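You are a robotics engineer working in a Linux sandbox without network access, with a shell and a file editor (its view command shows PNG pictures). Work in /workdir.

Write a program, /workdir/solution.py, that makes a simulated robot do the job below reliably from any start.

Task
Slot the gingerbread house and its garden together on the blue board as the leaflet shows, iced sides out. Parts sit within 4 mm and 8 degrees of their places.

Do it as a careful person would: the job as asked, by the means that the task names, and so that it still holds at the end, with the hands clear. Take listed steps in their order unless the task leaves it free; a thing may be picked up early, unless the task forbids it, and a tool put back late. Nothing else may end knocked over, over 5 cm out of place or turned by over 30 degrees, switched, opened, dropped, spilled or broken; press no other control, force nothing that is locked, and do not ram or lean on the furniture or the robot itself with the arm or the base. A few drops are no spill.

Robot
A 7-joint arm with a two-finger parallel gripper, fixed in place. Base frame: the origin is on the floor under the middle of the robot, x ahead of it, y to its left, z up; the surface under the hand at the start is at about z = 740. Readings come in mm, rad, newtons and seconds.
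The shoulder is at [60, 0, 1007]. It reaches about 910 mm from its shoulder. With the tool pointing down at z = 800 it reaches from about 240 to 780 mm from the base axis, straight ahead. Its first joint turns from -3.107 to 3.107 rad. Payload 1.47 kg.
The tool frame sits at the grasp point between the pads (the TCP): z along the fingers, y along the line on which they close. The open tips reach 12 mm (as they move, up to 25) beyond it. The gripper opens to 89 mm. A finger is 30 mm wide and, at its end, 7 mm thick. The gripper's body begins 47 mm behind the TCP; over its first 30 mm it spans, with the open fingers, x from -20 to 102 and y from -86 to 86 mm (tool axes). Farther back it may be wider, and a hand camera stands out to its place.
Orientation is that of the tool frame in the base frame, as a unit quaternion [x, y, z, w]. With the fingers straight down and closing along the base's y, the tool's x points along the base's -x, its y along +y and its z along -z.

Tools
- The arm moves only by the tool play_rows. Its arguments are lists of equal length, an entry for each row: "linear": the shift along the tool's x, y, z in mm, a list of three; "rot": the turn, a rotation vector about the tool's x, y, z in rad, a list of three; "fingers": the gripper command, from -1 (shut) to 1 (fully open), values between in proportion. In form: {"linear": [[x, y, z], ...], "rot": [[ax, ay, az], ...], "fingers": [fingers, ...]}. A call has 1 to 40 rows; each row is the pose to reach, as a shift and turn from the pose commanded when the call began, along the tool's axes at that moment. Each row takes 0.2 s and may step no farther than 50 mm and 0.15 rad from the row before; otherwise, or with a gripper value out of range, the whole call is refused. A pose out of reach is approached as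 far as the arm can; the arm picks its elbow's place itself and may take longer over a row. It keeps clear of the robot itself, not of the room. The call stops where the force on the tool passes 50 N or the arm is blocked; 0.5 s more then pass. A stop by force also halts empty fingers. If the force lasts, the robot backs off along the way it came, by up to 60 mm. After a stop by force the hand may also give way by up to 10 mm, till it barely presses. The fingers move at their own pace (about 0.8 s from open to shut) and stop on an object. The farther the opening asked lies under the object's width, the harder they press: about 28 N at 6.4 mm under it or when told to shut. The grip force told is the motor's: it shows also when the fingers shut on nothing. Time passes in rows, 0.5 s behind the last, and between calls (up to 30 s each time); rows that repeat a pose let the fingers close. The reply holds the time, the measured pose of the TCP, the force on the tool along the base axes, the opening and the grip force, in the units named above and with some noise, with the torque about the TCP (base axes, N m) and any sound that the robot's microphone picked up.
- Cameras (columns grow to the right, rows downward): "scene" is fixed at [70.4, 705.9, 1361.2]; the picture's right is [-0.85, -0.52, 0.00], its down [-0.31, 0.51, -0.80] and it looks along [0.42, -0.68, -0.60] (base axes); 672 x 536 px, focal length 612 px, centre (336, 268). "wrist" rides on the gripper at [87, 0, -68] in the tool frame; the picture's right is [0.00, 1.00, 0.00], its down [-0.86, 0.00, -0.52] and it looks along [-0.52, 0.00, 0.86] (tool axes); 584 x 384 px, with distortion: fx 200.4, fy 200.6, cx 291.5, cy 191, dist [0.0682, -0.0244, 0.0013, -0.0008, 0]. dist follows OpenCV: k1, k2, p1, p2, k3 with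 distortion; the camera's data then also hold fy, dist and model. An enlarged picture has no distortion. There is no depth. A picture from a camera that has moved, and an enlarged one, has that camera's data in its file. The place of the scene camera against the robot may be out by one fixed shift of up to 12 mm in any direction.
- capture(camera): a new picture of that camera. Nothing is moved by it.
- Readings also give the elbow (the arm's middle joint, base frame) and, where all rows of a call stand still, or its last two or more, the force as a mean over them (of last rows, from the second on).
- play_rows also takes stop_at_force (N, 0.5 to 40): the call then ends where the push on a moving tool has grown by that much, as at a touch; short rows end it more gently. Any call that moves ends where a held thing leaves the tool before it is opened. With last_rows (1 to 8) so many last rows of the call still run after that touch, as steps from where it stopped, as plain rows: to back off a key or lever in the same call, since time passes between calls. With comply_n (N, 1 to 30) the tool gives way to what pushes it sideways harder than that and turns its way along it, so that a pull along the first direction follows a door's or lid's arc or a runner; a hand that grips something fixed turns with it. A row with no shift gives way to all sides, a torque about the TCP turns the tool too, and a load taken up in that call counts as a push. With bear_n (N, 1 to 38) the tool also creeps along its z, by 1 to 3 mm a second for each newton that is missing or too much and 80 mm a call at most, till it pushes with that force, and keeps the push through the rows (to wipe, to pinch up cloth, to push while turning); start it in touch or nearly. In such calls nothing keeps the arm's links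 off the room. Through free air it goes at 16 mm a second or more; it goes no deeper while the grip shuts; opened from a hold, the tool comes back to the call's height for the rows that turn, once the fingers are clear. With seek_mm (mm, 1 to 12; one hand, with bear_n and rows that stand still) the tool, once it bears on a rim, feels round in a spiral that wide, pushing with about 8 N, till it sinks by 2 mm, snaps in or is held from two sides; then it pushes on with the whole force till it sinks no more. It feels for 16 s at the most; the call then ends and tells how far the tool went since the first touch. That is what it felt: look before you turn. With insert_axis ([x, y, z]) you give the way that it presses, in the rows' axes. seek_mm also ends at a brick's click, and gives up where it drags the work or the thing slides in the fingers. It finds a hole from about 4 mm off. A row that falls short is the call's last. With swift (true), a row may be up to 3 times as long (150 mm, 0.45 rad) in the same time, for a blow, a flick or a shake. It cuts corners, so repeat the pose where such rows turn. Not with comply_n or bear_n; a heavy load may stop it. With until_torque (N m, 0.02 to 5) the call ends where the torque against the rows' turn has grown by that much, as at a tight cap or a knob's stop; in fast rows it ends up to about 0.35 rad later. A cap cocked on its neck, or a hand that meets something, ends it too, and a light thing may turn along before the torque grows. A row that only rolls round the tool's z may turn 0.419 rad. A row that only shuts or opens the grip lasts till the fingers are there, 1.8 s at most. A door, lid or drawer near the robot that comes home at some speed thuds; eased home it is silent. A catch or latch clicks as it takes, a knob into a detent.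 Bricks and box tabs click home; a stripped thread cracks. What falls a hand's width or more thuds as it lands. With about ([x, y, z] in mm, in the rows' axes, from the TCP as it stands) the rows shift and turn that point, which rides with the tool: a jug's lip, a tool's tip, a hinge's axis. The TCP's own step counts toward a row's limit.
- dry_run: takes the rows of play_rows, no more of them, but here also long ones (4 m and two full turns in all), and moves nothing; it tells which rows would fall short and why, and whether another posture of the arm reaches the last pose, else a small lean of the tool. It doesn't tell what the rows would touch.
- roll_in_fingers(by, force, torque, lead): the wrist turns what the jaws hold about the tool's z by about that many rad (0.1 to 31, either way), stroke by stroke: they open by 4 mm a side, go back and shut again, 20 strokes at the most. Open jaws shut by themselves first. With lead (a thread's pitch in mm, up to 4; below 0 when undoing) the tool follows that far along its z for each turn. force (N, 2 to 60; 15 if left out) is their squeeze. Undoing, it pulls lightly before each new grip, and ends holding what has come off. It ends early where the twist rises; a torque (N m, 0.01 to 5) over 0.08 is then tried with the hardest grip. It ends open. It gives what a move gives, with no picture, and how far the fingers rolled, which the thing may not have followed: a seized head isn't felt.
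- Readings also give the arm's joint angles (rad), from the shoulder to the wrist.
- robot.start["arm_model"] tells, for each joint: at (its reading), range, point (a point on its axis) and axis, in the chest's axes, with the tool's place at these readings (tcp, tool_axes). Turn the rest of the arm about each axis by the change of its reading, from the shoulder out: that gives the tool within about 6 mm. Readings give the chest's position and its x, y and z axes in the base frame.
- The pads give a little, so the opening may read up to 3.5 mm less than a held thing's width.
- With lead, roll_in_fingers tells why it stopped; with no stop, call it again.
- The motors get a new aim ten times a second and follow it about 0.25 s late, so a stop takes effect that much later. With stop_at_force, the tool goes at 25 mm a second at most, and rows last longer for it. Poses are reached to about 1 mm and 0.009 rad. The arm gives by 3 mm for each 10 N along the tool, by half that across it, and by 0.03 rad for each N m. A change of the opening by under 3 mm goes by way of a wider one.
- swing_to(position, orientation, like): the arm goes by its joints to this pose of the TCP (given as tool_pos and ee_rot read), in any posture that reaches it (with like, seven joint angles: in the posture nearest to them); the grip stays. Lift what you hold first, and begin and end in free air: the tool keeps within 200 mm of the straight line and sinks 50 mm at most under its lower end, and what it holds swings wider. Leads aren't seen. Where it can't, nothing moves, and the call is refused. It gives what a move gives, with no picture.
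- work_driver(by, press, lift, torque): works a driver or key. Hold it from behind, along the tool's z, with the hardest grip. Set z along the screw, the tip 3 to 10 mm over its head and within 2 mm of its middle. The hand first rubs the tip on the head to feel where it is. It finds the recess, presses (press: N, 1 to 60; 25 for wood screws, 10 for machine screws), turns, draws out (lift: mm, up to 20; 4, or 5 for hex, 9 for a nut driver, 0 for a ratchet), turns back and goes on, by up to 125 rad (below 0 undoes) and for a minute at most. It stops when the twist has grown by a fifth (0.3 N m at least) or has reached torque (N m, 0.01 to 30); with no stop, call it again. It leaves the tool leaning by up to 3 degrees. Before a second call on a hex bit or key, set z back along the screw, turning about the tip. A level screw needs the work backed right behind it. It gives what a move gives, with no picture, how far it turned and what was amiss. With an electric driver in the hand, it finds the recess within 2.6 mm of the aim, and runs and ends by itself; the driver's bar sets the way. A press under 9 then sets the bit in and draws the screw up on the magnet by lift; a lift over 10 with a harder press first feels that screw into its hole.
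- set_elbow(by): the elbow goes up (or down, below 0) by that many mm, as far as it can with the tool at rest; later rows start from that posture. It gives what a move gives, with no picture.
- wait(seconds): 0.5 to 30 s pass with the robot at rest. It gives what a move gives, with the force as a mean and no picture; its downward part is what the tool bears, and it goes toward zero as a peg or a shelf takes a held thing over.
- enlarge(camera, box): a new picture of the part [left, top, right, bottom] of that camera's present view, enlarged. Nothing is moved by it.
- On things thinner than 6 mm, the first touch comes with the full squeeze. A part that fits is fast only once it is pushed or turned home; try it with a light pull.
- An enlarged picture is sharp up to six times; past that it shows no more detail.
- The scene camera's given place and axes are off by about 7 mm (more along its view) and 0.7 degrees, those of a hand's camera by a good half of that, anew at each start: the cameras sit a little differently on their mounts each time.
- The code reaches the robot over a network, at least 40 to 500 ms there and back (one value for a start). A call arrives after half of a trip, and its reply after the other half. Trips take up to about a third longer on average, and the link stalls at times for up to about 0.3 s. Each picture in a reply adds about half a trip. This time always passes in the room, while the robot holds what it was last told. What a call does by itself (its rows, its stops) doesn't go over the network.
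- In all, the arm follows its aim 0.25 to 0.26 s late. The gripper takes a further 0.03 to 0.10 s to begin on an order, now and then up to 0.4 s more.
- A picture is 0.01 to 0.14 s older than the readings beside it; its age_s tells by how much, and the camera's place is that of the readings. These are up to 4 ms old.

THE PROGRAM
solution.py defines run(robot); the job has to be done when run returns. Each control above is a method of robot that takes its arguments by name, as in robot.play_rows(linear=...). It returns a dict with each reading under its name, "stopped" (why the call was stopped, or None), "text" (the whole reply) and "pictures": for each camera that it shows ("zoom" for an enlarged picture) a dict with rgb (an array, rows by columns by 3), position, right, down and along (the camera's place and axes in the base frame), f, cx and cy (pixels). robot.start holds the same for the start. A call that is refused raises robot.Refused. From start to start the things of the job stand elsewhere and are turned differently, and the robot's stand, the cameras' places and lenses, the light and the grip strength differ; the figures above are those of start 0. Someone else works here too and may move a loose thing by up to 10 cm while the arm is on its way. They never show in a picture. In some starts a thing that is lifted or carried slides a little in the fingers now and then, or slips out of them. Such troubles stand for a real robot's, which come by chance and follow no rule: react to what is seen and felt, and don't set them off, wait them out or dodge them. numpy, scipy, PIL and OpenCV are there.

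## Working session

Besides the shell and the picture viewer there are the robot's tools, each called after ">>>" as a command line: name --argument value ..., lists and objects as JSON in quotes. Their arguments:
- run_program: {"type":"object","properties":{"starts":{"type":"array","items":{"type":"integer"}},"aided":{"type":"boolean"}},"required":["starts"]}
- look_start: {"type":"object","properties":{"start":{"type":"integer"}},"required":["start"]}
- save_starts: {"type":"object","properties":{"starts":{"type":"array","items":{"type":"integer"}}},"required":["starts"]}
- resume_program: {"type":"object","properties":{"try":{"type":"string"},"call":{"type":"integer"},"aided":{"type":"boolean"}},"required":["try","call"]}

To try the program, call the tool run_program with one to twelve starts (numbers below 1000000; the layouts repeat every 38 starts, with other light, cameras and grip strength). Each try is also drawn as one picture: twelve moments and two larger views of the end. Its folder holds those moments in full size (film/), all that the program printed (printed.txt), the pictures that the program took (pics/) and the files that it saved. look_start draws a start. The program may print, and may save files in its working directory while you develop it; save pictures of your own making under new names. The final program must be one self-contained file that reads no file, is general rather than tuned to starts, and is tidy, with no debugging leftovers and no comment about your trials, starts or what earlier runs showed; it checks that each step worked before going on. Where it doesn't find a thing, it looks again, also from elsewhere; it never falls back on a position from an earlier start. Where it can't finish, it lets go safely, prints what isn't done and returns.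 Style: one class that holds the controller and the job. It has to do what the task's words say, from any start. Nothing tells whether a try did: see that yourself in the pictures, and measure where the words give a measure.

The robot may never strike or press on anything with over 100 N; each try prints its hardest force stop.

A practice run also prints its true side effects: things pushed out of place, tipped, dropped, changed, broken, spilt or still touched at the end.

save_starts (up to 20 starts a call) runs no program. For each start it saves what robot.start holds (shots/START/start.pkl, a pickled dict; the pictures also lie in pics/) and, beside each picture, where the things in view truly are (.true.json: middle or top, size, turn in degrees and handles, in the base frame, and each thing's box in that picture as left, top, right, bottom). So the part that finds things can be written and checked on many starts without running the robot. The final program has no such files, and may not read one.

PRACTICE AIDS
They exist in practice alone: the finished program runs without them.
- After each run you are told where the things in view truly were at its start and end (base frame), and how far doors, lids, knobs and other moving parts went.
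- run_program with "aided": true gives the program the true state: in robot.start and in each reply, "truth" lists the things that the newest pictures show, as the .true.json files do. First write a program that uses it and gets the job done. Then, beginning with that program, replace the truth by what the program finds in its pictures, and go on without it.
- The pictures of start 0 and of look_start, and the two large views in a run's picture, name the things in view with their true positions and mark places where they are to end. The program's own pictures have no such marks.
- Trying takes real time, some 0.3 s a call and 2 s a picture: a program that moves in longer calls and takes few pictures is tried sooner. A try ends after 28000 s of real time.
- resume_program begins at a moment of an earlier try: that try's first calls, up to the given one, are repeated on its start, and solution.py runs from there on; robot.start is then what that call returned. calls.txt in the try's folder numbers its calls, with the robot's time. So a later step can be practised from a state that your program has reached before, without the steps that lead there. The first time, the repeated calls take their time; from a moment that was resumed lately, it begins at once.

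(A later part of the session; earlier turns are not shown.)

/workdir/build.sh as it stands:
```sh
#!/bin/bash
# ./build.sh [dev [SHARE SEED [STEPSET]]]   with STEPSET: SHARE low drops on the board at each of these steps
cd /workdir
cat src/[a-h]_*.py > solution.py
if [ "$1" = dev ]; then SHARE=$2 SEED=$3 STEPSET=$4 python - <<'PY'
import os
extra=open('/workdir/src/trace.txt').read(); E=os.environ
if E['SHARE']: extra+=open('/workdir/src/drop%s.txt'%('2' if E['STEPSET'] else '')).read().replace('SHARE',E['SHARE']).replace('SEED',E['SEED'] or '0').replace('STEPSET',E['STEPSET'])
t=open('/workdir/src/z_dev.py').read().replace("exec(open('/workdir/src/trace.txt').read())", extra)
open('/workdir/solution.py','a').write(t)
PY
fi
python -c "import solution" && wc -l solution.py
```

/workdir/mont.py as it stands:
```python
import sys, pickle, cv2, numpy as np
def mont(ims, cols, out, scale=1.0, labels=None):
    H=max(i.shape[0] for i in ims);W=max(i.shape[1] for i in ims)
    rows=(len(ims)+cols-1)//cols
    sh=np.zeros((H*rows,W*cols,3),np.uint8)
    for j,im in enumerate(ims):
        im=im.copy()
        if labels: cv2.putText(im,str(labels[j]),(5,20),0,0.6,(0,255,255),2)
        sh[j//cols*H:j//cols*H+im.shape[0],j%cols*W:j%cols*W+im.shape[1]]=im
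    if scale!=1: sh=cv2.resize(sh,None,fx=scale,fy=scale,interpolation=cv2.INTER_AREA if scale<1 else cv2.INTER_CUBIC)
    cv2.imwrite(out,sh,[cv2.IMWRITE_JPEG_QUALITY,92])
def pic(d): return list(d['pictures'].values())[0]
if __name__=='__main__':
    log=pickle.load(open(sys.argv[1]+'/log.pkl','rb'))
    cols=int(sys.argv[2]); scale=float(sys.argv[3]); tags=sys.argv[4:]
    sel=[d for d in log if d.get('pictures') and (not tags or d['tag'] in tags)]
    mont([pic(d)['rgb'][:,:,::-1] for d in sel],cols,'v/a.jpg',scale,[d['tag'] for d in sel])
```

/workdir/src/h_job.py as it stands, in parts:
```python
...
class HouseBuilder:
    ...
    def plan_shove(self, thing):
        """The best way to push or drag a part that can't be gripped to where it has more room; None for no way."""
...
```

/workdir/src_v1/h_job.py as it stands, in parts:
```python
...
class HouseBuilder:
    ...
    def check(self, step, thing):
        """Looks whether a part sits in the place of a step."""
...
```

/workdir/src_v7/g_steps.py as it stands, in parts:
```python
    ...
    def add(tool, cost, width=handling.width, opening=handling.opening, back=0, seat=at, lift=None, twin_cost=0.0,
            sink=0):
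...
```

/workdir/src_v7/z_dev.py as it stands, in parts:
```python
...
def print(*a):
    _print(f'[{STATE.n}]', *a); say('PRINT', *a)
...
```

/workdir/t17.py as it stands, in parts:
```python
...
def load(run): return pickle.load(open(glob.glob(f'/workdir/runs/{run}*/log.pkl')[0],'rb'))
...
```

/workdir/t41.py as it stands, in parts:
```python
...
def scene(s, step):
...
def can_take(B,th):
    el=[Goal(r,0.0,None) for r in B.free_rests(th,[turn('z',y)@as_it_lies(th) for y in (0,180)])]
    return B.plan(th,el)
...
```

```bash
cat /tmp/bash_jobs.1000/b7457f5c7da1/stdout /tmp/bash_jobs.1000/b7457f5c7da1/stderr; cd /workdir; grep -c NONE f1.txt f2.txt; awk '{s+=$NF} END{print s}' f1.txt;  awk '{s+=$NF} END{print s}' f2.txt; cat t43.py | head -40
```

```text
old 0  door:4.9(23,23) loll:4.3(39,41)
new 0  door:6.1(23,23) loll:4.7(40,42)
old 1  door:5.0(23,23) lollSTOP[ 385. -306.]:0.5(15,15) loll:4.2(39,40)
new 1  door:4.9(23,23) lollSTOP[ 385. -306.]:0.5(15,15)
old 2  door:4.7(24,24) roof:4.6(23,10) loll:4.1(39,40)
new 2  door:4.7(24,24) roof:4.2(23,13) loll:4.1(39,40)
old 3  door:4.6(23,23) roof:5.5(24,30)
new 3  door:4.4(23,23) roof:5.5(24,30)
old 4  door:5.9(23,23) loll:5.4(32,49) loll:4.0(23,57)
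new 4  door:5.2(23,23) loll:9.7(40,42) loll:4.1(23,57)
old 5  door:4.6(23,23) roof:4.3(23,13) lollSTOP[374. 379.]:4.8(0,0) loll:5.4(31,49)
new 5  door:4.6(23,23) roof:4.7(23,13) lollSTOP[374. 379.]:5.6(0,0) loll:5.4(31,49)
old 6  door:4.5(23,23) roof:6.3(23,30) loll:5.9(39,42)
new 6  door:4.5(23,23) roof:6.3(23,30) loll:6.1(39,42)
old 7  door:4.7(24,24)
new 7  door:4.7(24,24) roof:4.5(24,11)
old 8  door:4.5(24,24) roof:4.1(23,13) lollSTOP[ 416. -273.]:5.1(8,16)
new 8  door:4.5(24,24) roof:4.5(23,13) lollSTOP[ 416. -273.]:5.1(8,16)
old 9  door:4.6(23,23) roof:10.3(34,17) lollSTOP[330. 355.]:1.7(23,23)
new 9  door:4.5(23,23) roof:10.4(34,17) lollSTOP[330. 355.]:1.7(23,23)
old 10  door:4.4(23,23) roof:4.5(24,30) loll:5.1(48,45)
new 10  door:4.4(23,23) roof:4.5(24,30) loll:5.2(48,45)
old 11  door:4.8(23,24) roof:4.3(23,18) loll:4.7(48,32)
new 11  door:4.7(23,24) roof:4.6(23,18) loll:4.3(39,42)
old 12  door:5.2(23,23) lollSTOP[481. 409.]:0.9(0,0) lollSTOP[479. 406.]:4.0(15,11)
new 12  door:4.7(23,23) lollSTOP[481. 409.]:1.4(0,0) lollSTOP[479. 406.]:4.0(15,11)
old 13  door:6.0(31,31) lollSTOP[403. 340.]:2.7(32,32) loll:4.2(39,40)
new 13  door:5.4(23,23) lollSTOP[403. 340.]:2.8(32,32) loll:4.0(39,40)
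old 14  gabl:5.7(13,0) door:5.9(24,24) loll:6.9(31,49)
new 14  gabl:5.7(13,0) door:7.3(24,24) loll:6.8(31,49) loll:4.5(39,41)
old 15  door:5.5(23,23) loll:4.8(40,42)
new 15  door:5.1(23,23) loll:4.9(40,42)
old 16  door:5.0(23,24) lollSTOP[ 467. -187.]:1.7(23,23) lollSTOP[ 467. -187.]:0.7(15,15)
new 16  door:5.1(23,24) lollSTOP[ 467. -187.]:1.8(23,23) lollSTOP[ 467. -187.]:0.7(15,15)
old 17  door:4.8(23,23) roof:5.9(35,8)
new 17  door:4.8(23,23) roof:6.0(35,8)
old 18  door:4.7(23,23) lollSTOP[419. 341.]:4.3(8,7) loll:4.3(39,40)
new 18  door:4.7(23,23) roof:4.1(23,10) lollSTOP[419. 341.]:4.3(8,7) loll:4.2(39,40)
old 20  door:4.6(23,23) roof:5.8(23,30)
new 20  door:4.5(23,23) roof:5.8(23,30)
old 21  door:4.8(23,23) roof:4.6(23,13)
new 21  door:4.8(23,23) roof:4.6(23,13) loll:4.3(31,48)
old 22  door:5.8(23,23) lollSTOP[ 377. -308.]:1.3(0,0)
new 22  door:5.0(23,23) roof:4.3(23,10) lollSTOP[ 377. -308.]:1.2(0,0)
old 23  door:6.0(23,23) lollSTOP[696.  50.]:1.3(15,15)
new 23  door:7.3(23,23) lollSTOP[696.  50.]:1.3(15,15)
old 24  door:5.3(23,23) lollSTOP[374. 340.]:0.0(0,0)
new 24  door:4.8(23,23) roof:4.5(23,13) lollSTOP[374. 340.]:0.0(0,0)
old 25  door:4.4(23,24) loll:5.1(40,31) lollSTOP[ 397. -305.]:0.2(0,0)
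new 25  door:4.4(23,24) loll:5.2(40,31) lollSTOP[ 397. -305.]:0.4(0,0)
old 26  door:4.6(23,24) loll:4.9(48,34) loll:4.5(39,41)
new 26  door:4.6(23,24) roof:4.7(23,10) loll:4.9(48,34) loll:4.5(39,41)
old 27  door:4.3(24,24) loll:4.1(40,41) loll:4.3(39,41)
new 27  door:4.3(24,24) loll:4.4(40,41)
old 28  door:5.0(23,23) loll:4.8(48,44)
new 28  door:4.8(23,23) loll:4.8(48,44)
old 29  gabl:9.6(3,7) door:4.7(23,24) lollSTOP[526.  40.]:5.3(39,39)
new 29  gabl:9.6(3,7) door:5.4(23,24) lollSTOP[526.  40.]:5.3(39,39)
old 31  door:4.5(23,23) lollSTOP[372. 340.]:3.1(7,8)
new 31  door:4.6(23,23) lollSTOP[372. 340.]:3.1(7,8)
old 32  door:4.7(23,23) roof:8.5(34,8) loll:4.5(23,57) lollSTOP[651.  82.]:0.0(0,0)
new 32  door:7.0(23,23) roof:8.5(34,8) loll:4.5(23,57) lollSTOP[651.  82.]:0.0(0,0)
old 35  door:4.3(24,24) loll:9.2(32,49) lollSTOP[ 413. -319.]:7.1(0,0)
new 35  door:4.2(24,24) loll:9.2(40,41) lollSTOP[ 413. -319.]:7.1(0,0)
old 36  door:4.4(23,23) roof:4.2(12,33) lollSTOP[ 441. -140.]:2.2(15,15)
new 36  door:4.5(23,23) loll:4.5(39,41) lollSTOP[ 441. -140.]:2.2(15,15)
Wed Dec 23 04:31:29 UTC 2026
f1.txt:0
f2.txt:0
459
624
import cv2,glob,sys,numpy as np
from mont import mont
ids=sys.argv[1:] or sorted((f[6:-4] for f in glob.glob('v/case*.png')),key=int)
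mont([cv2.imread(f'v/case{i}.png') for i in ids],4,'v/a.jpg',1,['']*len(ids))
```

```bash
cd /workdir && head -c 2500 t41.py; echo; echo ------; head -c 1200 t42.py; echo; ls -la cov_*.pkl
```

```text
# coverage: flat poses on the board; t41.py SEED COUNT -> cov_SEED.pkl (the ungrippable ones)
from t5 import *
def scene(s, step):
    start=pickle.load(open(f'shots/{s}/start.pkl','rb'))
    B=HouseBuilder(SimpleNamespace(start=start)); B.things=layout(s); B.board=[t for t in B.things if t.kind=='board'][0]
    B.ground=np.array([p for t in B.things for p in apply(t.pose,t.mesh.edges[:,0])[:,:2].tolist()])
    done=[]
    for k,(kind,place) in enumerate(STEPS[:step+1]):
        c=[t for t in B.things if t.kind==kind and not any(t is d for d in done)]
        if not c: c=[make_thing(kind,np.eye(4))]; B.things+=c
        th=c[0]; th.pose=B.board.pose@place; th.base=B.board; done.append(th)
    th.base=None; th.handled=True
    return B,th
def can_take(B,th):
    el=[Goal(r,0.0,None) for r in B.free_rests(th,[turn('z',y)@as_it_lies(th) for y in (0,180)])]
    return B.plan(th,el)
def sample(B,th,step,rng):
    others=without(B.things,[th]); pts=B.obstacles(th); pts=pts[pts[:,2]>753.5]; tree=cKDTree(pts)
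    for _ in range(400):
        xy=STEPS[step][1][:2,3]+rng.normal(0,45,2)
        if abs(xy[0])>122 or abs(xy[1])>87: continue
        if step>=4 and -70<xy[0]<10 and -18<xy[1]<62: continue
        r=rests(th.kind); P=B.board.pose@shift(*xy)@turn('z',rng.uniform(0,360))@r[rng.integers(len(r))]
        th.pose=P
        if tree.query(B.skin(th))[0].min()>2.2: return P
if __name__=='__main__':
    seed,count=map(int,sys.argv[1:3]); rng=np.random.default_rng(seed); out=[]
    for i in range(count):
        s=int(rng.integers(38)); step=int(rng.choice([4,5,8,9,10,11,12,12]))
        B,th=scene(s,step); P=sample(B,th,step,rng)
        if P is None: continue
        t0=time.time(); p=can_take(B,th); L=inverse(B.board.pose)@P
        print(s,step,th.kind,apply(L,bounds(th.mesh).mean(axis=0))[:2],'OK %.1f'%p.cost if p else 'NONE','%.0fs'%(time.time()-t0),flush=True)
        out.append((s,step,P,bool(p)))
        pickle.dump(out,open(f'cov_{seed}.pkl','wb'))

------
# plots the ungrippable poses with the shove plan: t42.py PART OF
from t41 import *
def cases():
    return [c for f in sorted(glob.glob('cov_*.pkl')) for c in pickle.load(open(f,'rb')) if not c[3]]
def draw(B,th,trail,text):
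    im=np.full((330,420,3),255,np.uint8); W=inverse(B.board.pose)
    px=lambda p:(int(210+1.3*p[0]),int(165-1.3*p[1]))
    def lines(mesh,P,col):
        for a,b in moved(mesh,W@P).edges: cv2.line(im,px(a),px(b),col,1,cv2.LINE_AA)
    for t in without(B.things,[th]): lines(t.mesh,t.pose,(170,170,170))
    for k,(P,tool) in enumerate(trail):
        lines(th.mesh,P,[(0,0,255),(0,150,0),(255,0,0),(200,0,200),(0,150,200)][k%5])
        if tool is not None:
            a,b=apply(W@tool,[(0,0,25),(0,0,-40)]); cv2.line(im,px(a),px(b),(0,0,0),1); cv2.circle(im,px(a),3,(0,0,0),-1)
    o=apply(W,[(60,0,0)])[0]; cv2.circle(im,px(120*unit(o[:2])),5,(0,200,200),-1)
    cv2.putText(im,text,(3,14),0,0.45,(0,0,0),1); return im
if __name__=='__main__':
    part,of=map(int,sys.argv[1:3])
    for i,(s,step,P,_) in enumerate(cases()):
        if i%of!=part or len(sys.argv)>3 and str(i) not in sys.argv[3:]: continue
        B,th=scene(s,step); th.pose=P; trail=[]; ok=False; t0=t
-rw-r--r-- 1 agent agent 5498 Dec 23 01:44 cov_1.pkl
-rw-r--r-- 1 agent agent 6842 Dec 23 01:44 cov_2.pkl
```

```bash
cd /workdir && cat > t53.py <<'E'
# re-evaluates the stored fallen poses with the present planner
from t41 import *
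C=pickle.load(open(f'cov_{sys.argv[1]}.pkl','rb')); tally={}
for s,step,P,ok in C:
    B,th=scene(s,step); th.pose=P; now=bool(can_take(B,th)); tally[ok,now]=tally.get((ok,now),0)+1
    if ok and not now: print('lost',s,step,th.kind,'shove',bool(B.plan_shove(th)),flush=True)
print(tally)
E
(timeout 520 python t53.py 1 > g1.txt & timeout 520 python t53.py 2 > g2.txt; wait); cat g1.txt g2.txt
```

```text
{(True, True): 22, (False, True): 3, (False, False): 7}
{(True, True): 31, (False, False): 7, (False, True): 2}
```

```bash
cd /workdir && cp -r src src_v8 && ./build.sh && cp solution.py final_b.py && awk 'length>120{print FILENAME": "FNR": "length}' solution.py; python -m pyflakes solution.py 2>&1 | head; grep -nE "open\(|pickle|truth|imwrite|\.save|time\.sleep|start [0-9]" solution.py; python - <<'E'
import ast,re
src=open('/workdir/solution.py').read(); t=ast.parse(src)
names=[n.name for n in ast.walk(t) if isinstance(n,(ast.FunctionDef,ast.ClassDef))]
names+=[x.id for n in t.body if isinstance(n,ast.Assign) for x in ast.walk(n.targets[0]) if isinstance(x,ast.Name)]
names+=[a.asname or a.name for n in t.body if isinstance(n,(ast.Import,ast.ImportFrom)) for a in n.names]
print('used once:',[n for n in names if len(re.findall(r'\b'+n+r'\b',src))<2], 'classes:',[n.name for n in ast.walk(t) if isinstance(n,ast.ClassDef)])
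E
```

```text
2027 solution.py
python3.13: No module named pyflakes
used once: ['__init__'] classes: ['HouseBuilder']
```

>>> run_program --starts '[109,110,111,112,113,114,115,116,117,118]'

```text
start 109: the program ran to its end; ended at 766 s after 425 calls; force stops 0; side effects: none; picture: runs/045_start109/film.png
truly, at the start (base frame, mm): house board middle [548.0, -31.0, 754.0], turned -179.0 degrees; gingerbread side wall middle [372.0, 233.0, 784.0], turned -104.0 degrees; gingerbread gable middle [485.0, 206.0, 800.0], turned -104.0 degrees; gingerbread roof panel middle [669.0, 344.0, 753.0], turned 140.0 degrees; striped lollipop middle [659.0, -170.0, 748.0], turned -118.0 degrees; gingerbread side wall middle [427.0, 220.0, 784.0], turned -104.0 degrees; gingerbread gable middle [545.0, 192.0, 800.0], turned -104.0 degrees; gingerbread roof panel middle [551.0, -522.0, 753.0], turned -161.0 degrees; striped lollipop middle [366.0, -276.0, 748.0], turned -76.0 degrees; chimney ridge middle [544.0, -298.0, 784.0], turned -86.0 degrees; biscuit door middle [483.0, -249.0, 775.0], turned -86.0 degrees; gingerbread fence middle [489.0, -332.0, 770.0], turned -86.0 degrees; short tree half middle [601.0, -254.0, 780.0], turned -86.0 degrees; tall tree half middle [606.0, -334.0, 792.0], turned -86.0 degrees; biscuit rack middle [577.0, -296.0, 753.0], turned -86.0 degrees
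truly, at the end (base frame, mm): house board middle [548.0, -31.0, 754.0], turned -179.0 degrees; gingerbread side wall middle [619.0, -52.0, 786.0], turned 90.0 degrees; gingerbread gable middle [579.0, -12.0, 802.0], turned -180.0 degrees; gingerbread roof panel middle [533.0, -52.0, 840.0], turned 0.0 degrees; striped lollipop middle [543.0, 36.0, 786.0], turned -108.0 degrees; gingerbread side wall middle [539.0, -53.0, 786.0], turned -90.0 degrees; gingerbread gable middle [580.0, -92.0, 802.0], turned 0.0 degrees; gingerbread roof panel middle [626.0, -53.0, 840.0], turned -180.0 degrees; striped lollipop middle [611.0, 38.0, 786.0], turned 31.0 degrees; chimney ridge middle [580.0, -52.0, 866.0], turned -89.0 degrees; biscuit door middle [578.0, -3.0, 777.0], turned 180.0 degrees; gingerbread fence middle [472.0, 35.0, 772.0], turned -179.0 degrees; short tree half middle [462.0, -66.0, 782.0], turned 1.0 degrees; tall tree half middle [463.0, -66.0, 794.0], turned -90.0 degrees; leaflet middle [833.0, -7.0, 873.0], turned -82.0 degrees; biscuit rack middle [460.0, 212.0, 751.0], turned -104.0 degrees
The house and its garden stand.

start 110: the program ran to its end; ended at 850 s after 491 calls; force stops 0; side effects: none; picture: runs/045_start110/film.png
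truly, at the start (base frame, mm): house board middle [568.0, 35.0, 754.0], turned 176.0 degrees; gingerbread side wall middle [552.0, 239.0, 784.0], turned -92.0 degrees; gingerbread gable middle [669.0, 235.0, 800.0], turned -92.0 degrees; gingerbread roof panel middle [533.0, 432.0, 753.0], turned -66.0 degrees; striped lollipop middle [468.0, -239.0, 748.0], turned 180.0 degrees; gingerbread side wall middle [609.0, 237.0, 784.0], turned -92.0 degrees; gingerbread gable middle [730.0, 233.0, 800.0], turned -92.0 degrees; gingerbread roof panel middle [403.0, -345.0, 753.0], turned -70.0 degrees; striped lollipop middle [756.0, -66.0, 748.0], turned 142.0 degrees; chimney ridge middle [627.0, -207.0, 784.0], turned -93.0 degrees; biscuit door middle [573.0, -150.0, 775.0], turned -93.0 degrees; gingerbread fence middle [568.0, -233.0, 770.0], turned -93.0 degrees; short tree half middle [689.0, -170.0, 780.0], turned -93.0 degrees; tall tree half middle [685.0, -250.0, 792.0], turned -93.0 degrees
truly, at the end (base frame, mm): house board middle [568.0, 35.0, 754.0], turned 176.0 degrees; gingerbread side wall middle [637.0, 9.0, 786.0], turned 87.0 degrees; gingerbread gable middle [600.0, 52.0, 802.0], turned 177.0 degrees; gingerbread roof panel middle [644.0, 7.0, 840.0], turned 177.0 degrees; striped lollipop middle [638.0, 99.0, 786.0], turned -20.0 degrees; gingerbread side wall middle [557.0, 14.0, 786.0], turned -93.0 degrees; gingerbread gable middle [595.0, -28.0, 802.0], turned -4.0 degrees; gingerbread roof panel middle [552.0, 14.0, 840.0], turned 177.0 degrees; striped lollipop middle [566.0, 103.0, 786.0], turned 55.0 degrees; chimney ridge middle [598.0, 11.0, 866.0], turned -93.0 degrees; biscuit door middle [600.0, 60.0, 777.0], turned 175.0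 degrees; gingerbread fence middle [497.0, 106.0, 772.0], turned 177.0 degrees; short tree half middle [480.0, 6.0, 782.0], turned 176.0 degrees; tall tree half middle [480.0, 6.0, 794.0], turned -94.0 degrees; biscuit rack middle [642.0, 236.0, 751.0], turned -92.0 degrees; leaflet middle [965.0, -15.0, 873.0], turned -87.0 degrees
Part 8: the fingers didn't shut on the roof
Part 8: the roof isn't where it was
The house and its garden stand.

start 111: the program ran to its end; ended at 873 s after 504 calls; force stops 0; side effects: none; picture: runs/045_start111/film.png
truly, at the start (base frame, mm): house board middle [499.0, 52.0, 754.0], turned 91.0 degrees; gingerbread side wall middle [492.0, 296.0, 784.0], turned -86.0 degrees; gingerbread gable middle [609.0, 303.0, 800.0], turned -86.0 degrees; gingerbread roof panel middle [438.0, 472.0, 753.0], turned 134.0 degrees; striped lollipop middle [720.0, -295.0, 748.0], turned -98.0 degrees; gingerbread side wall middle [549.0, 299.0, 784.0], turned -86.0 degrees; gingerbread gable middle [670.0, 307.0, 800.0], turned -86.0 degrees; gingerbread roof panel middle [670.0, -403.0, 753.0], turned 55.0 degrees; striped lollipop middle [513.0, -199.0, 748.0], turned 165.0 degrees; chimney ridge middle [611.0, -190.0, 784.0], turned -92.0 degrees; biscuit door middle [556.0, -135.0, 775.0], turned -92.0 degrees; gingerbread fence middle [553.0, -218.0, 770.0], turned -92.0 degrees; short tree half middle [672.0, -152.0, 780.0], turned -92.0 degrees; tall tree half middle [670.0, -232.0, 792.0], turned -92.0 degrees; biscuit rack middle [644.0, -191.0, 753.0], turned -92.0 degrees
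truly, at the end (base frame, mm): house board middle [499.0, 52.0, 754.0], turned 91.0 degrees; gingerbread side wall middle [479.0, -18.0, 786.0], turned 1.0 degrees; gingerbread gable middle [519.0, 22.0, 802.0], turned 90.0 degrees; gingerbread roof panel middle [478.0, 68.0, 840.0], turned 91.0 degrees; striped lollipop middle [567.0, 59.0, 786.0], turned -119.0 degrees; gingerbread side wall middle [478.0, 62.0, 786.0], turned -179.0 degrees; gingerbread gable middle [439.0, 21.0, 802.0], turned -89.0 degrees; gingerbread roof panel middle [478.0, -25.0, 840.0], turned -90.0 degrees; striped lollipop middle [567.0, -13.0, 786.0], turned -130.0 degrees; chimney ridge middle [479.0, 21.0, 866.0], turned -180.0 degrees; biscuit door middle [527.0, 22.0, 777.0], turned 90.0 degrees; gingerbread fence middle [565.0, 128.0, 772.0], turned 91.0 degrees; short tree half middle [464.0, 138.0, 782.0], turned -90.0 degrees; tall tree half middle [464.0, 138.0, 794.0], turned -180.0 degrees; biscuit rack middle [644.0, -191.0, 753.0], turned -92.0 degrees; leaflet middle [872.0, 172.0, 873.0], turned -90.0 degrees
Part 7: the roof slipped out of the fingers
Part 8: the roof slipped out of the fingers
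The house and its garden stand.

start 112: the program ran to its end; ended at 794 s after 439 calls; force stops 0; side effects: none; picture: runs/045_start112/film.png
truly, at the start (base frame, mm): house board middle [544.0, 23.0, 754.0], turned 167.0 degrees; gingerbread side wall middle [443.0, 251.0, 784.0], turned -91.0 degrees; gingerbread gable middle [560.0, 249.0, 800.0], turned -91.0 degrees; gingerbread roof panel middle [573.0, 475.0, 753.0], turned -31.0 degrees; striped lollipop middle [451.0, -130.0, 748.0], turned -81.0 degrees; gingerbread side wall middle [500.0, 250.0, 784.0], turned -91.0 degrees; gingerbread gable middle [621.0, 248.0, 800.0], turned -91.0 degrees; gingerbread roof panel middle [658.0, -463.0, 753.0], turned 51.0 degrees; striped lollipop middle [499.0, -116.0, 748.0], turned 146.0 degrees; chimney ridge middle [597.0, -250.0, 784.0], turned -90.0 degrees; biscuit door middle [540.0, -196.0, 775.0], turned -90.0 degrees; gingerbread fence middle [540.0, -279.0, 770.0], turned -90.0 degrees; short tree half middle [657.0, -210.0, 780.0], turned -90.0 degrees; tall tree half middle [657.0, -290.0, 792.0], turned -90.0 degrees; biscuit rack middle [533.0, 249.0, 751.0], turned -91.0 degrees
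truly, at the end (base frame, mm): house board middle [544.0, 23.0, 754.0], turned 167.0 degrees; gingerbread side wall middle [607.0, -14.0, 786.0], turned 77.0 degrees; gingerbread gable middle [578.0, 34.0, 802.0], turned 167.0 degrees; gingerbread roof panel middle [614.0, -16.0, 840.0], turned -13.0 degrees; striped lollipop middle [623.0, 75.0, 786.0], turned -29.0 degrees; gingerbread side wall middle [529.0, 3.0, 786.0], turned -103.0 degrees; gingerbread gable middle [560.0, -44.0, 802.0], turned -13.0 degrees; gingerbread roof panel middle [524.0, 5.0, 840.0], turned 167.0 degrees; striped lollipop middle [553.0, 88.0, 786.0], turned -43.0 degrees; chimney ridge middle [569.0, -5.0, 866.0], turned -103.0 degrees; biscuit door middle [579.0, 41.0, 777.0], turned 167.0 degrees; gingerbread fence middle [483.0, 104.0, 772.0], turned 167.0 degrees; short tree half middle [452.0, 8.0, 782.0], turned -13.0 degrees; tall tree half middle [451.0, 7.0, 794.0], turned -103.0 degrees; leaflet middle [877.0, 98.0, 873.0], turned -79.0 degrees; biscuit rack middle [533.0, 249.0, 751.0], turned -91.0 degrees
The house and its garden stand.

start 113: the program ran to its end; ended at 976 s after 450 calls; force stops 0; side effects: none; picture: runs/045_start113/film.png
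truly, at the start (base frame, mm): house board middle [611.0, -5.0, 754.0], turned -180.0 degrees; gingerbread side wall middle [558.0, 193.0, 784.0], turned -90.0 degrees; gingerbread gable middle [675.0, 193.0, 800.0], turned -90.0 degrees; gingerbread roof panel middle [630.0, 395.0, 753.0], turned -92.0 degrees; striped lollipop middle [715.0, -297.0, 758.0], turned 105.0 degrees; gingerbread side wall middle [615.0, 193.0, 784.0], turned -90.0 degrees; gingerbread gable middle [736.0, 192.0, 800.0], turned -90.0 degrees; gingerbread roof panel middle [570.0, -522.0, 753.0], turned -73.0 degrees; striped lollipop middle [688.0, -470.0, 748.0], turned -116.0 degrees; chimney ridge middle [585.0, -286.0, 784.0], turned -73.0 degrees; biscuit door middle [516.0, -252.0, 775.0], turned -73.0 degrees; gingerbread fence middle [539.0, -332.0, 770.0], turned -73.0 degrees; short tree half middle [632.0, -231.0, 780.0], turned -73.0 degrees; tall tree half middle [654.0, -308.0, 792.0], turned -73.0 degrees; biscuit rack middle [617.0, -277.0, 753.0], turned -73.0 degrees
truly, at the end (base frame, mm): house board middle [611.0, -5.0, 754.0], turned -180.0 degrees; gingerbread side wall middle [681.0, -26.0, 786.0], turned 89.0 degrees; gingerbread gable middle [642.0, 14.0, 802.0], turned 180.0 degrees; gingerbread roof panel middle [687.0, -26.0, 840.0], turned 180.0 degrees; striped lollipop middle [605.0, 63.0, 786.0], turned 44.0 degrees; gingerbread side wall middle [601.0, -26.0, 786.0], turned -90.0 degrees; gingerbread gable middle [641.0, -66.0, 802.0], turned 0.0 degrees; gingerbread roof panel middle [595.0, -25.0, 840.0], turned 180.0 degrees; striped lollipop middle [676.0, 64.0, 786.0], turned 1.0 degrees; chimney ridge middle [642.0, -26.0, 866.0], turned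 -91.0 degrees; biscuit door middle [640.0, 23.0, 777.0], turned 179.0 degrees; gingerbread fence middle [535.0, 61.0, 772.0], turned -179.0 degrees; short tree half middle [525.0, -40.0, 782.0], turned -180.0 degrees; tall tree half middle [525.0, -40.0, 794.0], turned -90.0 degrees; biscuit rack middle [648.0, 193.0, 751.0], turned -90.0 degrees; leaflet middle [924.0, -62.0, 873.0], turned -90.0 degrees
The house and its garden stand.

start 114: the program ran to its end; ended at 834 s after 442 calls; force stops 0; side effects: none; picture: runs/045_start114/film.png
truly, at the start (base frame, mm): house board middle [583.0, 97.0, 754.0], turned -90.0 degrees; gingerbread side wall middle [475.0, 346.0, 784.0], turned -93.0 degrees; gingerbread gable middle [591.0, 339.0, 800.0], turned -93.0 degrees; gingerbread roof panel middle [318.0, 260.0, 753.0], turned -144.0 degrees; striped lollipop middle [362.0, 86.0, 748.0], turned 49.0 degrees; gingerbread side wall middle [531.0, 342.0, 784.0], turned -93.0 degrees; gingerbread gable middle [652.0, 335.0, 800.0], turned -93.0 degrees; gingerbread roof panel middle [517.0, -364.0, 753.0], turned 126.0 degrees; striped lollipop middle [406.0, -36.0, 748.0], turned -145.0 degrees; chimney ridge middle [485.0, -180.0, 784.0], turned -83.0 degrees; biscuit door middle [422.0, -134.0, 775.0], turned -83.0 degrees; gingerbread fence middle [432.0, -217.0, 770.0], turned -83.0 degrees; short tree half middle [540.0, -134.0, 780.0], turned -83.0 degrees; tall tree half middle [549.0, -213.0, 792.0], turned -83.0 degrees; biscuit rack middle [518.0, -176.0, 753.0], turned -83.0 degrees
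truly, at the end (base frame, mm): house board middle [583.0, 97.0, 754.0], turned -90.0 degrees; gingerbread side wall middle [605.0, 167.0, 786.0], turned 180.0 degrees; gingerbread gable middle [564.0, 127.0, 802.0], turned -90.0 degrees; gingerbread roof panel middle [604.0, 81.0, 840.0], turned -90.0 degrees; striped lollipop middle [515.0, 90.0, 786.0], turned -28.0 degrees; gingerbread side wall middle [605.0, 87.0, 786.0], turned 0.0 degrees; gingerbread gable middle [645.0, 127.0, 802.0], turned 90.0 degrees; gingerbread roof panel middle [605.0, 173.0, 840.0], turned -90.0 degrees; striped lollipop middle [515.0, 163.0, 786.0], turned 73.0 degrees; chimney ridge middle [604.0, 127.0, 866.0], turned 1.0 degrees; biscuit door middle [557.0, 128.0, 777.0], turned -90.0 degrees; gingerbread fence middle [517.0, 22.0, 772.0], turned -90.0 degrees; short tree half middle [618.0, 11.0, 782.0], turned 90.0 degrees; tall tree half middle [619.0, 12.0, 794.0], turned 180.0 degrees; biscuit rack middle [564.0, 340.0, 751.0], turned -93.0 degrees; leaflet middle [854.0, 12.0, 873.0], turned -92.0 degrees
Part 8: the roof slipped out of the fingers
Part 12: the lollipop slipped out of the fingers
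The house and its garden stand.

start 115: the program ran to its end; ended at 822 s after 436 calls; force stops 0; side effects: none; picture: runs/045_start115/film.png
truly, at the start (base frame, mm): house board middle [530.0, 8.0, 754.0], turned -99.0 degrees; gingerbread side wall middle [462.0, 245.0, 784.0], turned -90.0 degrees; gingerbread gable middle [579.0, 245.0, 800.0], turned -90.0 degrees; gingerbread roof panel middle [459.0, 457.0, 753.0], turned 40.0 degrees; striped lollipop middle [665.0, -384.0, 748.0], turned 26.0 degrees; gingerbread side wall middle [519.0, 245.0, 784.0], turned -90.0 degrees; gingerbread gable middle [640.0, 245.0, 800.0], turned -90.0 degrees; gingerbread roof panel middle [451.0, -457.0, 753.0], turned 96.0 degrees; striped lollipop middle [362.0, -176.0, 748.0], turned 38.0 degrees; chimney ridge middle [542.0, -267.0, 784.0], turned -95.0 degrees; biscuit door middle [489.0, -210.0, 775.0], turned -95.0 degrees; gingerbread fence middle [482.0, -292.0, 770.0], turned -95.0 degrees; short tree half middle [605.0, -232.0, 780.0], turned -95.0 degrees; tall tree half middle [598.0, -312.0, 792.0], turned -95.0 degrees; biscuit rack middle [552.0, 245.0, 751.0], turned -90.0 degrees
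truly, at the end (base frame, mm): house board middle [530.0, 8.0, 754.0], turned -99.0 degrees; gingerbread side wall middle [562.0, 74.0, 786.0], turned 171.0 degrees; gingerbread gable middle [516.0, 41.0, 802.0], turned -99.0 degrees; gingerbread roof panel middle [564.0, 80.0, 840.0], turned -99.0 degrees; striped lollipop middle [462.0, 13.0, 786.0], turned 141.0 degrees; gingerbread side wall middle [549.0, -5.0, 786.0], turned -9.0 degrees; gingerbread gable middle [595.0, 29.0, 802.0], turned 81.0 degrees; gingerbread roof panel middle [549.0, -11.0, 840.0], turned 81.0 degrees; striped lollipop middle [471.0, 84.0, 786.0], turned 82.0 degrees; chimney ridge middle [555.0, 36.0, 866.0], turned 171.0 degrees; biscuit door middle [508.0, 42.0, 777.0], turned -99.0 degrees; gingerbread fence middle [453.0, -56.0, 772.0], turned -99.0 degrees; short tree half middle [551.0, -83.0, 782.0], turned 81.0 degrees; tall tree half middle [552.0, -82.0, 794.0], turned 171.0 degrees; biscuit rack middle [552.0, 245.0, 751.0], turned -90.0 degrees; leaflet middle [844.0, -35.0, 873.0], turned -96.0 degrees
The house and its garden stand.

start 116: the program ran to its end; ended at 712 s after 410 calls; force stops 0; side effects: none; picture: runs/045_start116/film.png
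truly, at the start (base frame, mm): house board middle [476.0, -27.0, 754.0], turned -15.0 degrees; gingerbread side wall middle [474.0, 291.0, 784.0], turned -118.0 degrees; gingerbread gable middle [577.0, 235.0, 800.0], turned -118.0 degrees; gingerbread roof panel middle [592.0, 456.0, 753.0], turned -110.0 degrees; striped lollipop middle [694.0, 80.0, 748.0], turned -65.0 degrees; gingerbread side wall middle [524.0, 264.0, 784.0], turned -118.0 degrees; gingerbread gable middle [631.0, 207.0, 800.0], turned -118.0 degrees; gingerbread roof panel middle [518.0, -495.0, 753.0], turned -125.0 degrees; striped lollipop middle [373.0, -222.0, 748.0], turned -72.0 degrees; chimney ridge middle [540.0, -268.0, 784.0], turned -92.0 degrees; biscuit door middle [484.0, -213.0, 775.0], turned -92.0 degrees; gingerbread fence middle [482.0, -296.0, 770.0], turned -92.0 degrees; short tree half middle [601.0, -230.0, 780.0], turned -92.0 degrees; tall tree half middle [598.0, -310.0, 792.0], turned -92.0 degrees; biscuit rack middle [553.0, 248.0, 751.0], turned -118.0 degrees
truly, at the end (base frame, mm): house board middle [476.0, -27.0, 754.0], turned -15.0 degrees; gingerbread side wall middle [415.0, 14.0, 786.0], turned -105.0 degrees; gingerbread gable middle [442.0, -35.0, 802.0], turned -15.0 degrees; gingerbread roof panel middle [408.0, 15.0, 840.0], turned -16.0 degrees; striped lollipop middle [466.0, -95.0, 786.0], turned 148.0 degrees; gingerbread side wall middle [492.0, -7.0, 786.0], turned 75.0 degrees; gingerbread gable middle [463.0, 42.0, 802.0], turned 165.0 degrees; gingerbread roof panel middle [497.0, -7.0, 840.0], turned 164.0 degrees; striped lollipop middle [396.0, -73.0, 786.0], turned -180.0 degrees; chimney ridge middle [453.0, 4.0, 866.0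], turned 75.0 degrees; biscuit door middle [441.0, -44.0, 777.0], turned -16.0 degrees; gingerbread fence middle [532.0, -110.0, 772.0], turned -15.0 degrees; short tree half middle [569.0, -16.0, 782.0], turned 165.0 degrees; tall tree half middle [568.0, -16.0, 794.0], turned 75.0 degrees; biscuit rack middle [573.0, -269.0, 753.0], turned -92.0 degrees
The house and its garden stand.

start 117: the program ran to its end; ended at 704 s after 399 calls; force stops 0; side effects: none; picture: runs/045_start117/film.png
truly, at the start (base frame, mm): house board middle [528.0, -48.0, 754.0], turned 17.0 degrees; gingerbread side wall middle [448.0, 182.0, 784.0], turned -87.0 degrees; gingerbread gable middle [565.0, 188.0, 800.0], turned -87.0 degrees; gingerbread roof panel middle [800.0, 307.0, 753.0], turned 87.0 degrees; striped lollipop middle [707.0, -505.0, 748.0], turned -148.0 degrees; gingerbread side wall middle [505.0, 185.0, 784.0], turned -87.0 degrees; gingerbread gable middle [626.0, 191.0, 800.0], turned -87.0 degrees; gingerbread roof panel middle [496.0, -525.0, 753.0], turned 46.0 degrees; striped lollipop middle [788.0, -170.0, 748.0], turned -122.0 degrees; chimney ridge middle [540.0, -285.0, 784.0], turned -102.0 degrees; biscuit door middle [495.0, -221.0, 775.0], turned -102.0 degrees; gingerbread fence middle [478.0, -302.0, 770.0], turned -102.0 degrees; short tree half middle [607.0, -258.0, 780.0], turned -102.0 degrees; tall tree half middle [590.0, -337.0, 792.0], turned -102.0 degrees; biscuit rack middle [572.0, -292.0, 753.0], turned -102.0 degrees
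truly, at the end (base frame, mm): house board middle [528.0, -48.0, 754.0], turned 17.0 degrees; gingerbread side wall middle [455.0, -46.0, 786.0], turned -73.0 degrees; gingerbread gable middle [505.0, -73.0, 802.0], turned 17.0 degrees; gingerbread roof panel middle [449.0, -48.0, 840.0], turned -163.0 degrees; striped lollipop middle [486.0, -131.0, 786.0], turned -134.0 degrees; gingerbread side wall middle [531.0, -23.0, 786.0], turned 107.0 degrees; gingerbread gable middle [481.0, 3.0, 802.0], turned -163.0 degrees; gingerbread roof panel middle [537.0, -20.0, 840.0], turned 17.0 degrees; striped lollipop middle [553.0, -111.0, 786.0], turned -133.0 degrees; chimney ridge middle [493.0, -35.0, 866.0], turned 107.0 degrees; biscuit door middle [508.0, -82.0, 777.0], turned 16.0 degrees; gingerbread fence middle [620.0, -88.0, 772.0], turned 17.0 degrees; short tree half middle [601.0, 11.0, 782.0], turned -163.0 degrees; tall tree half middle [601.0, 11.0, 794.0], turned 107.0 degrees; biscuit rack middle [572.0, -292.0, 753.0], turned -102.0 degrees; biscuit rack middle [538.0, 187.0, 751.0], turned -87.0 degrees
The house and its garden stand.

start 118: the program ran to its end; ended at 849 s after 397 calls; force stops 0; side effects: none; picture: runs/045_start118/film.png
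truly, at the start (base frame, mm): house board middle [540.0, -50.0, 754.0], turned -90.0 degrees; gingerbread side wall middle [473.0, 195.0, 784.0], turned -72.0 degrees; gingerbread gable middle [585.0, 231.0, 800.0], turned -72.0 degrees; gingerbread roof panel middle [366.0, 236.0, 753.0], turned 2.0 degrees; striped lollipop middle [393.0, -74.0, 748.0], turned -78.0 degrees; gingerbread side wall middle [528.0, 212.0, 784.0], turned -72.0 degrees; gingerbread gable middle [643.0, 250.0, 800.0], turned -72.0 degrees; gingerbread roof panel middle [523.0, -531.0, 753.0], turned 101.0 degrees; striped lollipop middle [685.0, -187.0, 748.0], turned 151.0 degrees; chimney ridge middle [521.0, -283.0, 784.0], turned -93.0 degrees; biscuit door middle [467.0, -227.0, 775.0], turned -93.0 degrees; gingerbread fence middle [462.0, -310.0, 770.0], turned -93.0 degrees; short tree half middle [583.0, -247.0, 780.0], turned -93.0 degrees; tall tree half middle [579.0, -326.0, 792.0], turned -93.0 degrees; biscuit rack middle [554.0, -285.0, 753.0], turned -93.0 degrees
truly, at the end (base frame, mm): house board middle [540.0, -50.0, 754.0], turned -90.0 degrees; gingerbread side wall middle [563.0, 20.0, 786.0], turned -180.0 degrees; gingerbread gable middle [523.0, -20.0, 802.0], turned -90.0 degrees; gingerbread roof panel middle [564.0, -66.0, 840.0], turned 90.0 degrees; striped lollipop middle [473.0, 16.0, 786.0], turned 134.0 degrees; gingerbread side wall middle [563.0, -60.0, 786.0], turned 0.0 degrees; gingerbread gable middle [603.0, -20.0, 802.0], turned 90.0 degrees; gingerbread roof panel middle [562.0, 26.0, 840.0], turned -90.0 degrees; striped lollipop middle [474.0, -54.0, 786.0], turned 151.0 degrees; chimney ridge middle [563.0, -20.0, 866.0], turned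 180.0 degrees; biscuit door middle [514.0, -20.0, 777.0], turned -90.0 degrees; gingerbread fence middle [474.0, -126.0, 772.0], turned -90.0 degrees; short tree half middle [575.0, -135.0, 782.0], turned 90.0 degrees; tall tree half middle [575.0, -136.0, 794.0], turned 0.0 degrees; biscuit rack middle [559.0, 223.0, 751.0], turned -72.0 degrees; biscuit rack middle [553.0, -285.0, 753.0], turned -93.0 degrees
The house and its garden stand.
```

```bash
cd /workdir && cat > check.py <<'E'
# order: board; wall, gable, roof, lolli, wall, gable, roof, lolli, ridge, door, fence, short, tall  (x y z yaw)
import numpy as np,sys
K='wall gable roof lolli wall gable roof lolli ridge door fence short tall'.split()
P={'wall':([(-70,22,786,-90),(10,22,786,90)],360),'gable':([(-30,-18,802,0),(-30,62,802,180)],360),'roof':([(-76,22,840,0),(16,22,840,0)],180),
   'lolli':([(-66,-68,786,0),(6,-68,786,0)],0),'ridge':([(-30,22,866,90)],180),'door':([(-30,-26.5,777,0)],360),'fence':([(76,-66,772,0)],360),'short':([(86,35,782,0)],180),'tall':([(86,35,794,90)],180)}
for line in sys.stdin:
    v=list(map(float,line.replace(';',' ').split())); n=int(v[0]); bx,by,a=v[1:4]; c,s=np.cos(np.radians(a)),np.sin(np.radians(a)); out=[]; used=set()
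    for k,(x,y,z,t) in zip(K,np.reshape(v[4:],(-1,4))):
        q=np.array([c*(x-bx)+s*(y-by),-s*(x-bx)+c*(y-by),z]); g=min(P[k][0],key=lambda g:np.linalg.norm(q-g[:3])); m=P[k][1]; used.add((k,g))
        out.append((np.linalg.norm(q-g[:3]),abs((t-a-g[3]+m/2)%m-m/2) if m else 0,k))
    print(n,'places filled',len(used),'worst %.1f mm (%s)'%(max(out)[0],max(out)[2]),'worst %.0f deg'%max(o[1] for o in out))
E
python check.py <<'E'
109 548 -31 -179; 619 -52 786 90; 579 -12 802 -180; 533 -52 840 0; 543 36 786 0; 539 -53 786 -90; 580 -92 802 0; 626 -53 840 -180; 611 38 786 0; 580 -52 866 -89; 578 -3 777 180; 472 35 772 -179; 462 -66 782 1; 463 -66 794 -90
110 568 35 176; 637 9 786 87; 600 52 802 177; 644 7 840 177; 638 99 786 0; 557 14 786 -93; 595 -28 802 -4; 552 14 840 177; 566 103 786 0; 598 11 866 -93; 600 60 777 175; 497 106 772 177; 480 6 782 176; 480 6 794 -94
111 499 52 91; 479 -18 786 1; 519 22 802 90; 478 68 840 91; 567 59 786 0; 478 62 786 -179; 439 21 802 -89; 478 -25 840 -90; 567 -13 786 0; 479 21 866 -180; 527 22 777 90; 565 128 772 91; 464 138 782 -90; 464 138 794 -180
112 544 23 167; 607 -14 786 77; 578 34 802 167; 614 -16 840 -13; 623 75 786 0; 529 3 786 -103; 560 -44 802 -13; 524 5 840 167; 553 88 786 0; 569 -5 866 -103; 579 41 777 167; 483 104 772 167; 452 8 782 -13; 451 7 794 -103
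113 611 -5 -180; 681 -26 786 89; 642 14 802 180; 687 -26 840 180; 605 63 786 0; 601 -26 786 -90; 641 -66 802 0; 595 -25 840 180; 676 64 786 0; 642 -26 866 -91; 640 23 777 179; 535 61 772 -179; 525 -40 782 -180; 525 -40 794 -90
114 583 97 -90; 605 167 786 180; 564 127 802 -90; 604 81 840 -90; 515 90 786 0; 605 87 786 0; 645 127 802 90; 605 173 840 -90; 515 163 786 0; 604 127 866 1; 557 128 777 -90; 517 22 772 -90; 618 11 782 90; 619 12 794 180
115 530 8 -99; 562 74 786 171; 516 41 802 -99; 564 80 840 -99; 462 13 786 0; 549 -5 786 -9; 595 29 802 81; 549 -11 840 81; 471 84 786 0; 555 36 866 171; 508 42 777 -99; 453 -56 772 -99; 551 -83 782 81; 552 -82 794 171
116 476 -27 -15; 415 14 786 -105; 442 -35 802 -15; 408 15 840 -16; 466 -95 786 0; 492 -7 786 75; 463 42 802 165; 497 -7 840 164; 396 -73 786 0; 453 4 866 75; 441 -44 777 -16; 532 -110 772 -15; 569 -16 782 165; 568 -16 794 75
117 528 -48 17; 455 -46 786 -73; 505 -73 802 17; 449 -48 840 -163; 486 -131 786 0; 531 -23 786 107; 481 3 802 -163; 537 -20 840 17; 553 -111 786 0; 493 -35 866 107; 508 -82 777 16; 620 -88 772 17; 601 11 782 -163; 601 11 794 107
118 540 -50 -90; 563 20 786 -180; 523 -20 802 -90; 564 -66 840 90; 473 16 786 0; 563 -60 786 0; 603 -20 802 90; 562 26 840 -90; 474 -54 786 0; 563 -20 866 180; 514 -20 777 -90; 474 -126 772 -90; 575 -135 782 90; 575 -136 794 0
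E
python - <<'E'
import cv2,glob,numpy as np
ims=[]
for n in range(109,119):
    f=sorted(glob.glob(f'/workdir/runs/045_start{n}/pics/*_zoom.png'),key=lambda p:int(p.split('/')[-1].split('_')[0]))
    for p in f[-2:]:
        im=cv2.resize(cv2.imread(p),(400,263),interpolation=cv2.INTER_AREA); cv2.putText(im,str(n),(4,18),0,0.6,(0,255,255),2); ims.append(im)
cv2.imwrite('/workdir/v/end045.png',np.vstack([np.hstack(ims[i:i+4]) for i in range(0,20,4)]))
E
```

```text
109 places filled 13 worst 2.4 mm (lolli) worst 1 deg
110 places filled 13 worst 1.9 mm (roof) worst 1 deg
111 places filled 13 worst 1.8 mm (fence) worst 1 deg
112 places filled 13 worst 2.6 mm (lolli) worst 0 deg
113 places filled 13 worst 2.0 mm (roof) worst 1 deg
114 places filled 13 worst 1.4 mm (tall) worst 1 deg
115 places filled 13 worst 2.3 mm (ridge) worst 0 deg
116 places filled 13 worst 2.9 mm (lolli) worst 1 deg
117 places filled 13 worst 2.3 mm (roof) worst 1 deg
118 places filled 13 worst 2.8 mm (lolli) worst 0 deg
```

View /workdir/v/end045.png

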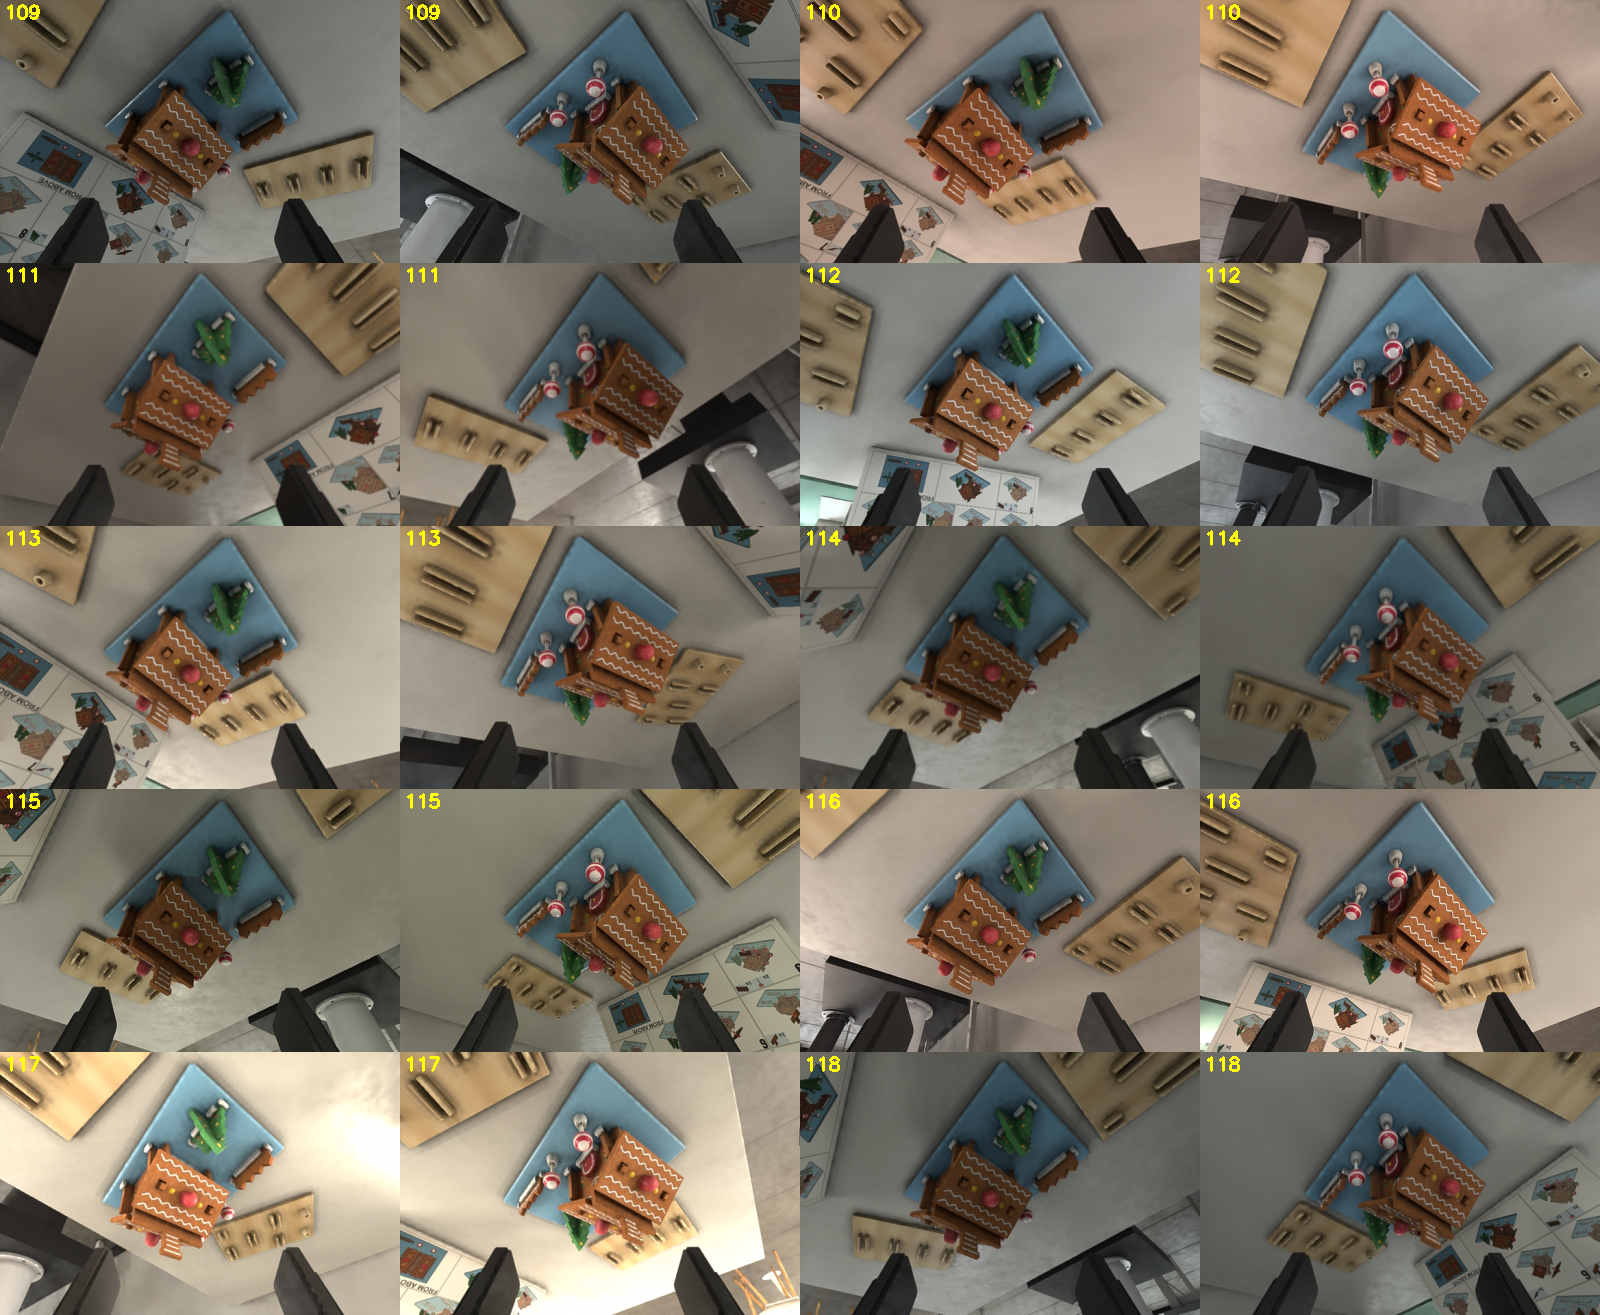

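```bash
cd /workdir
cmp solution.py final_b.py
```

```text
(no output)
```

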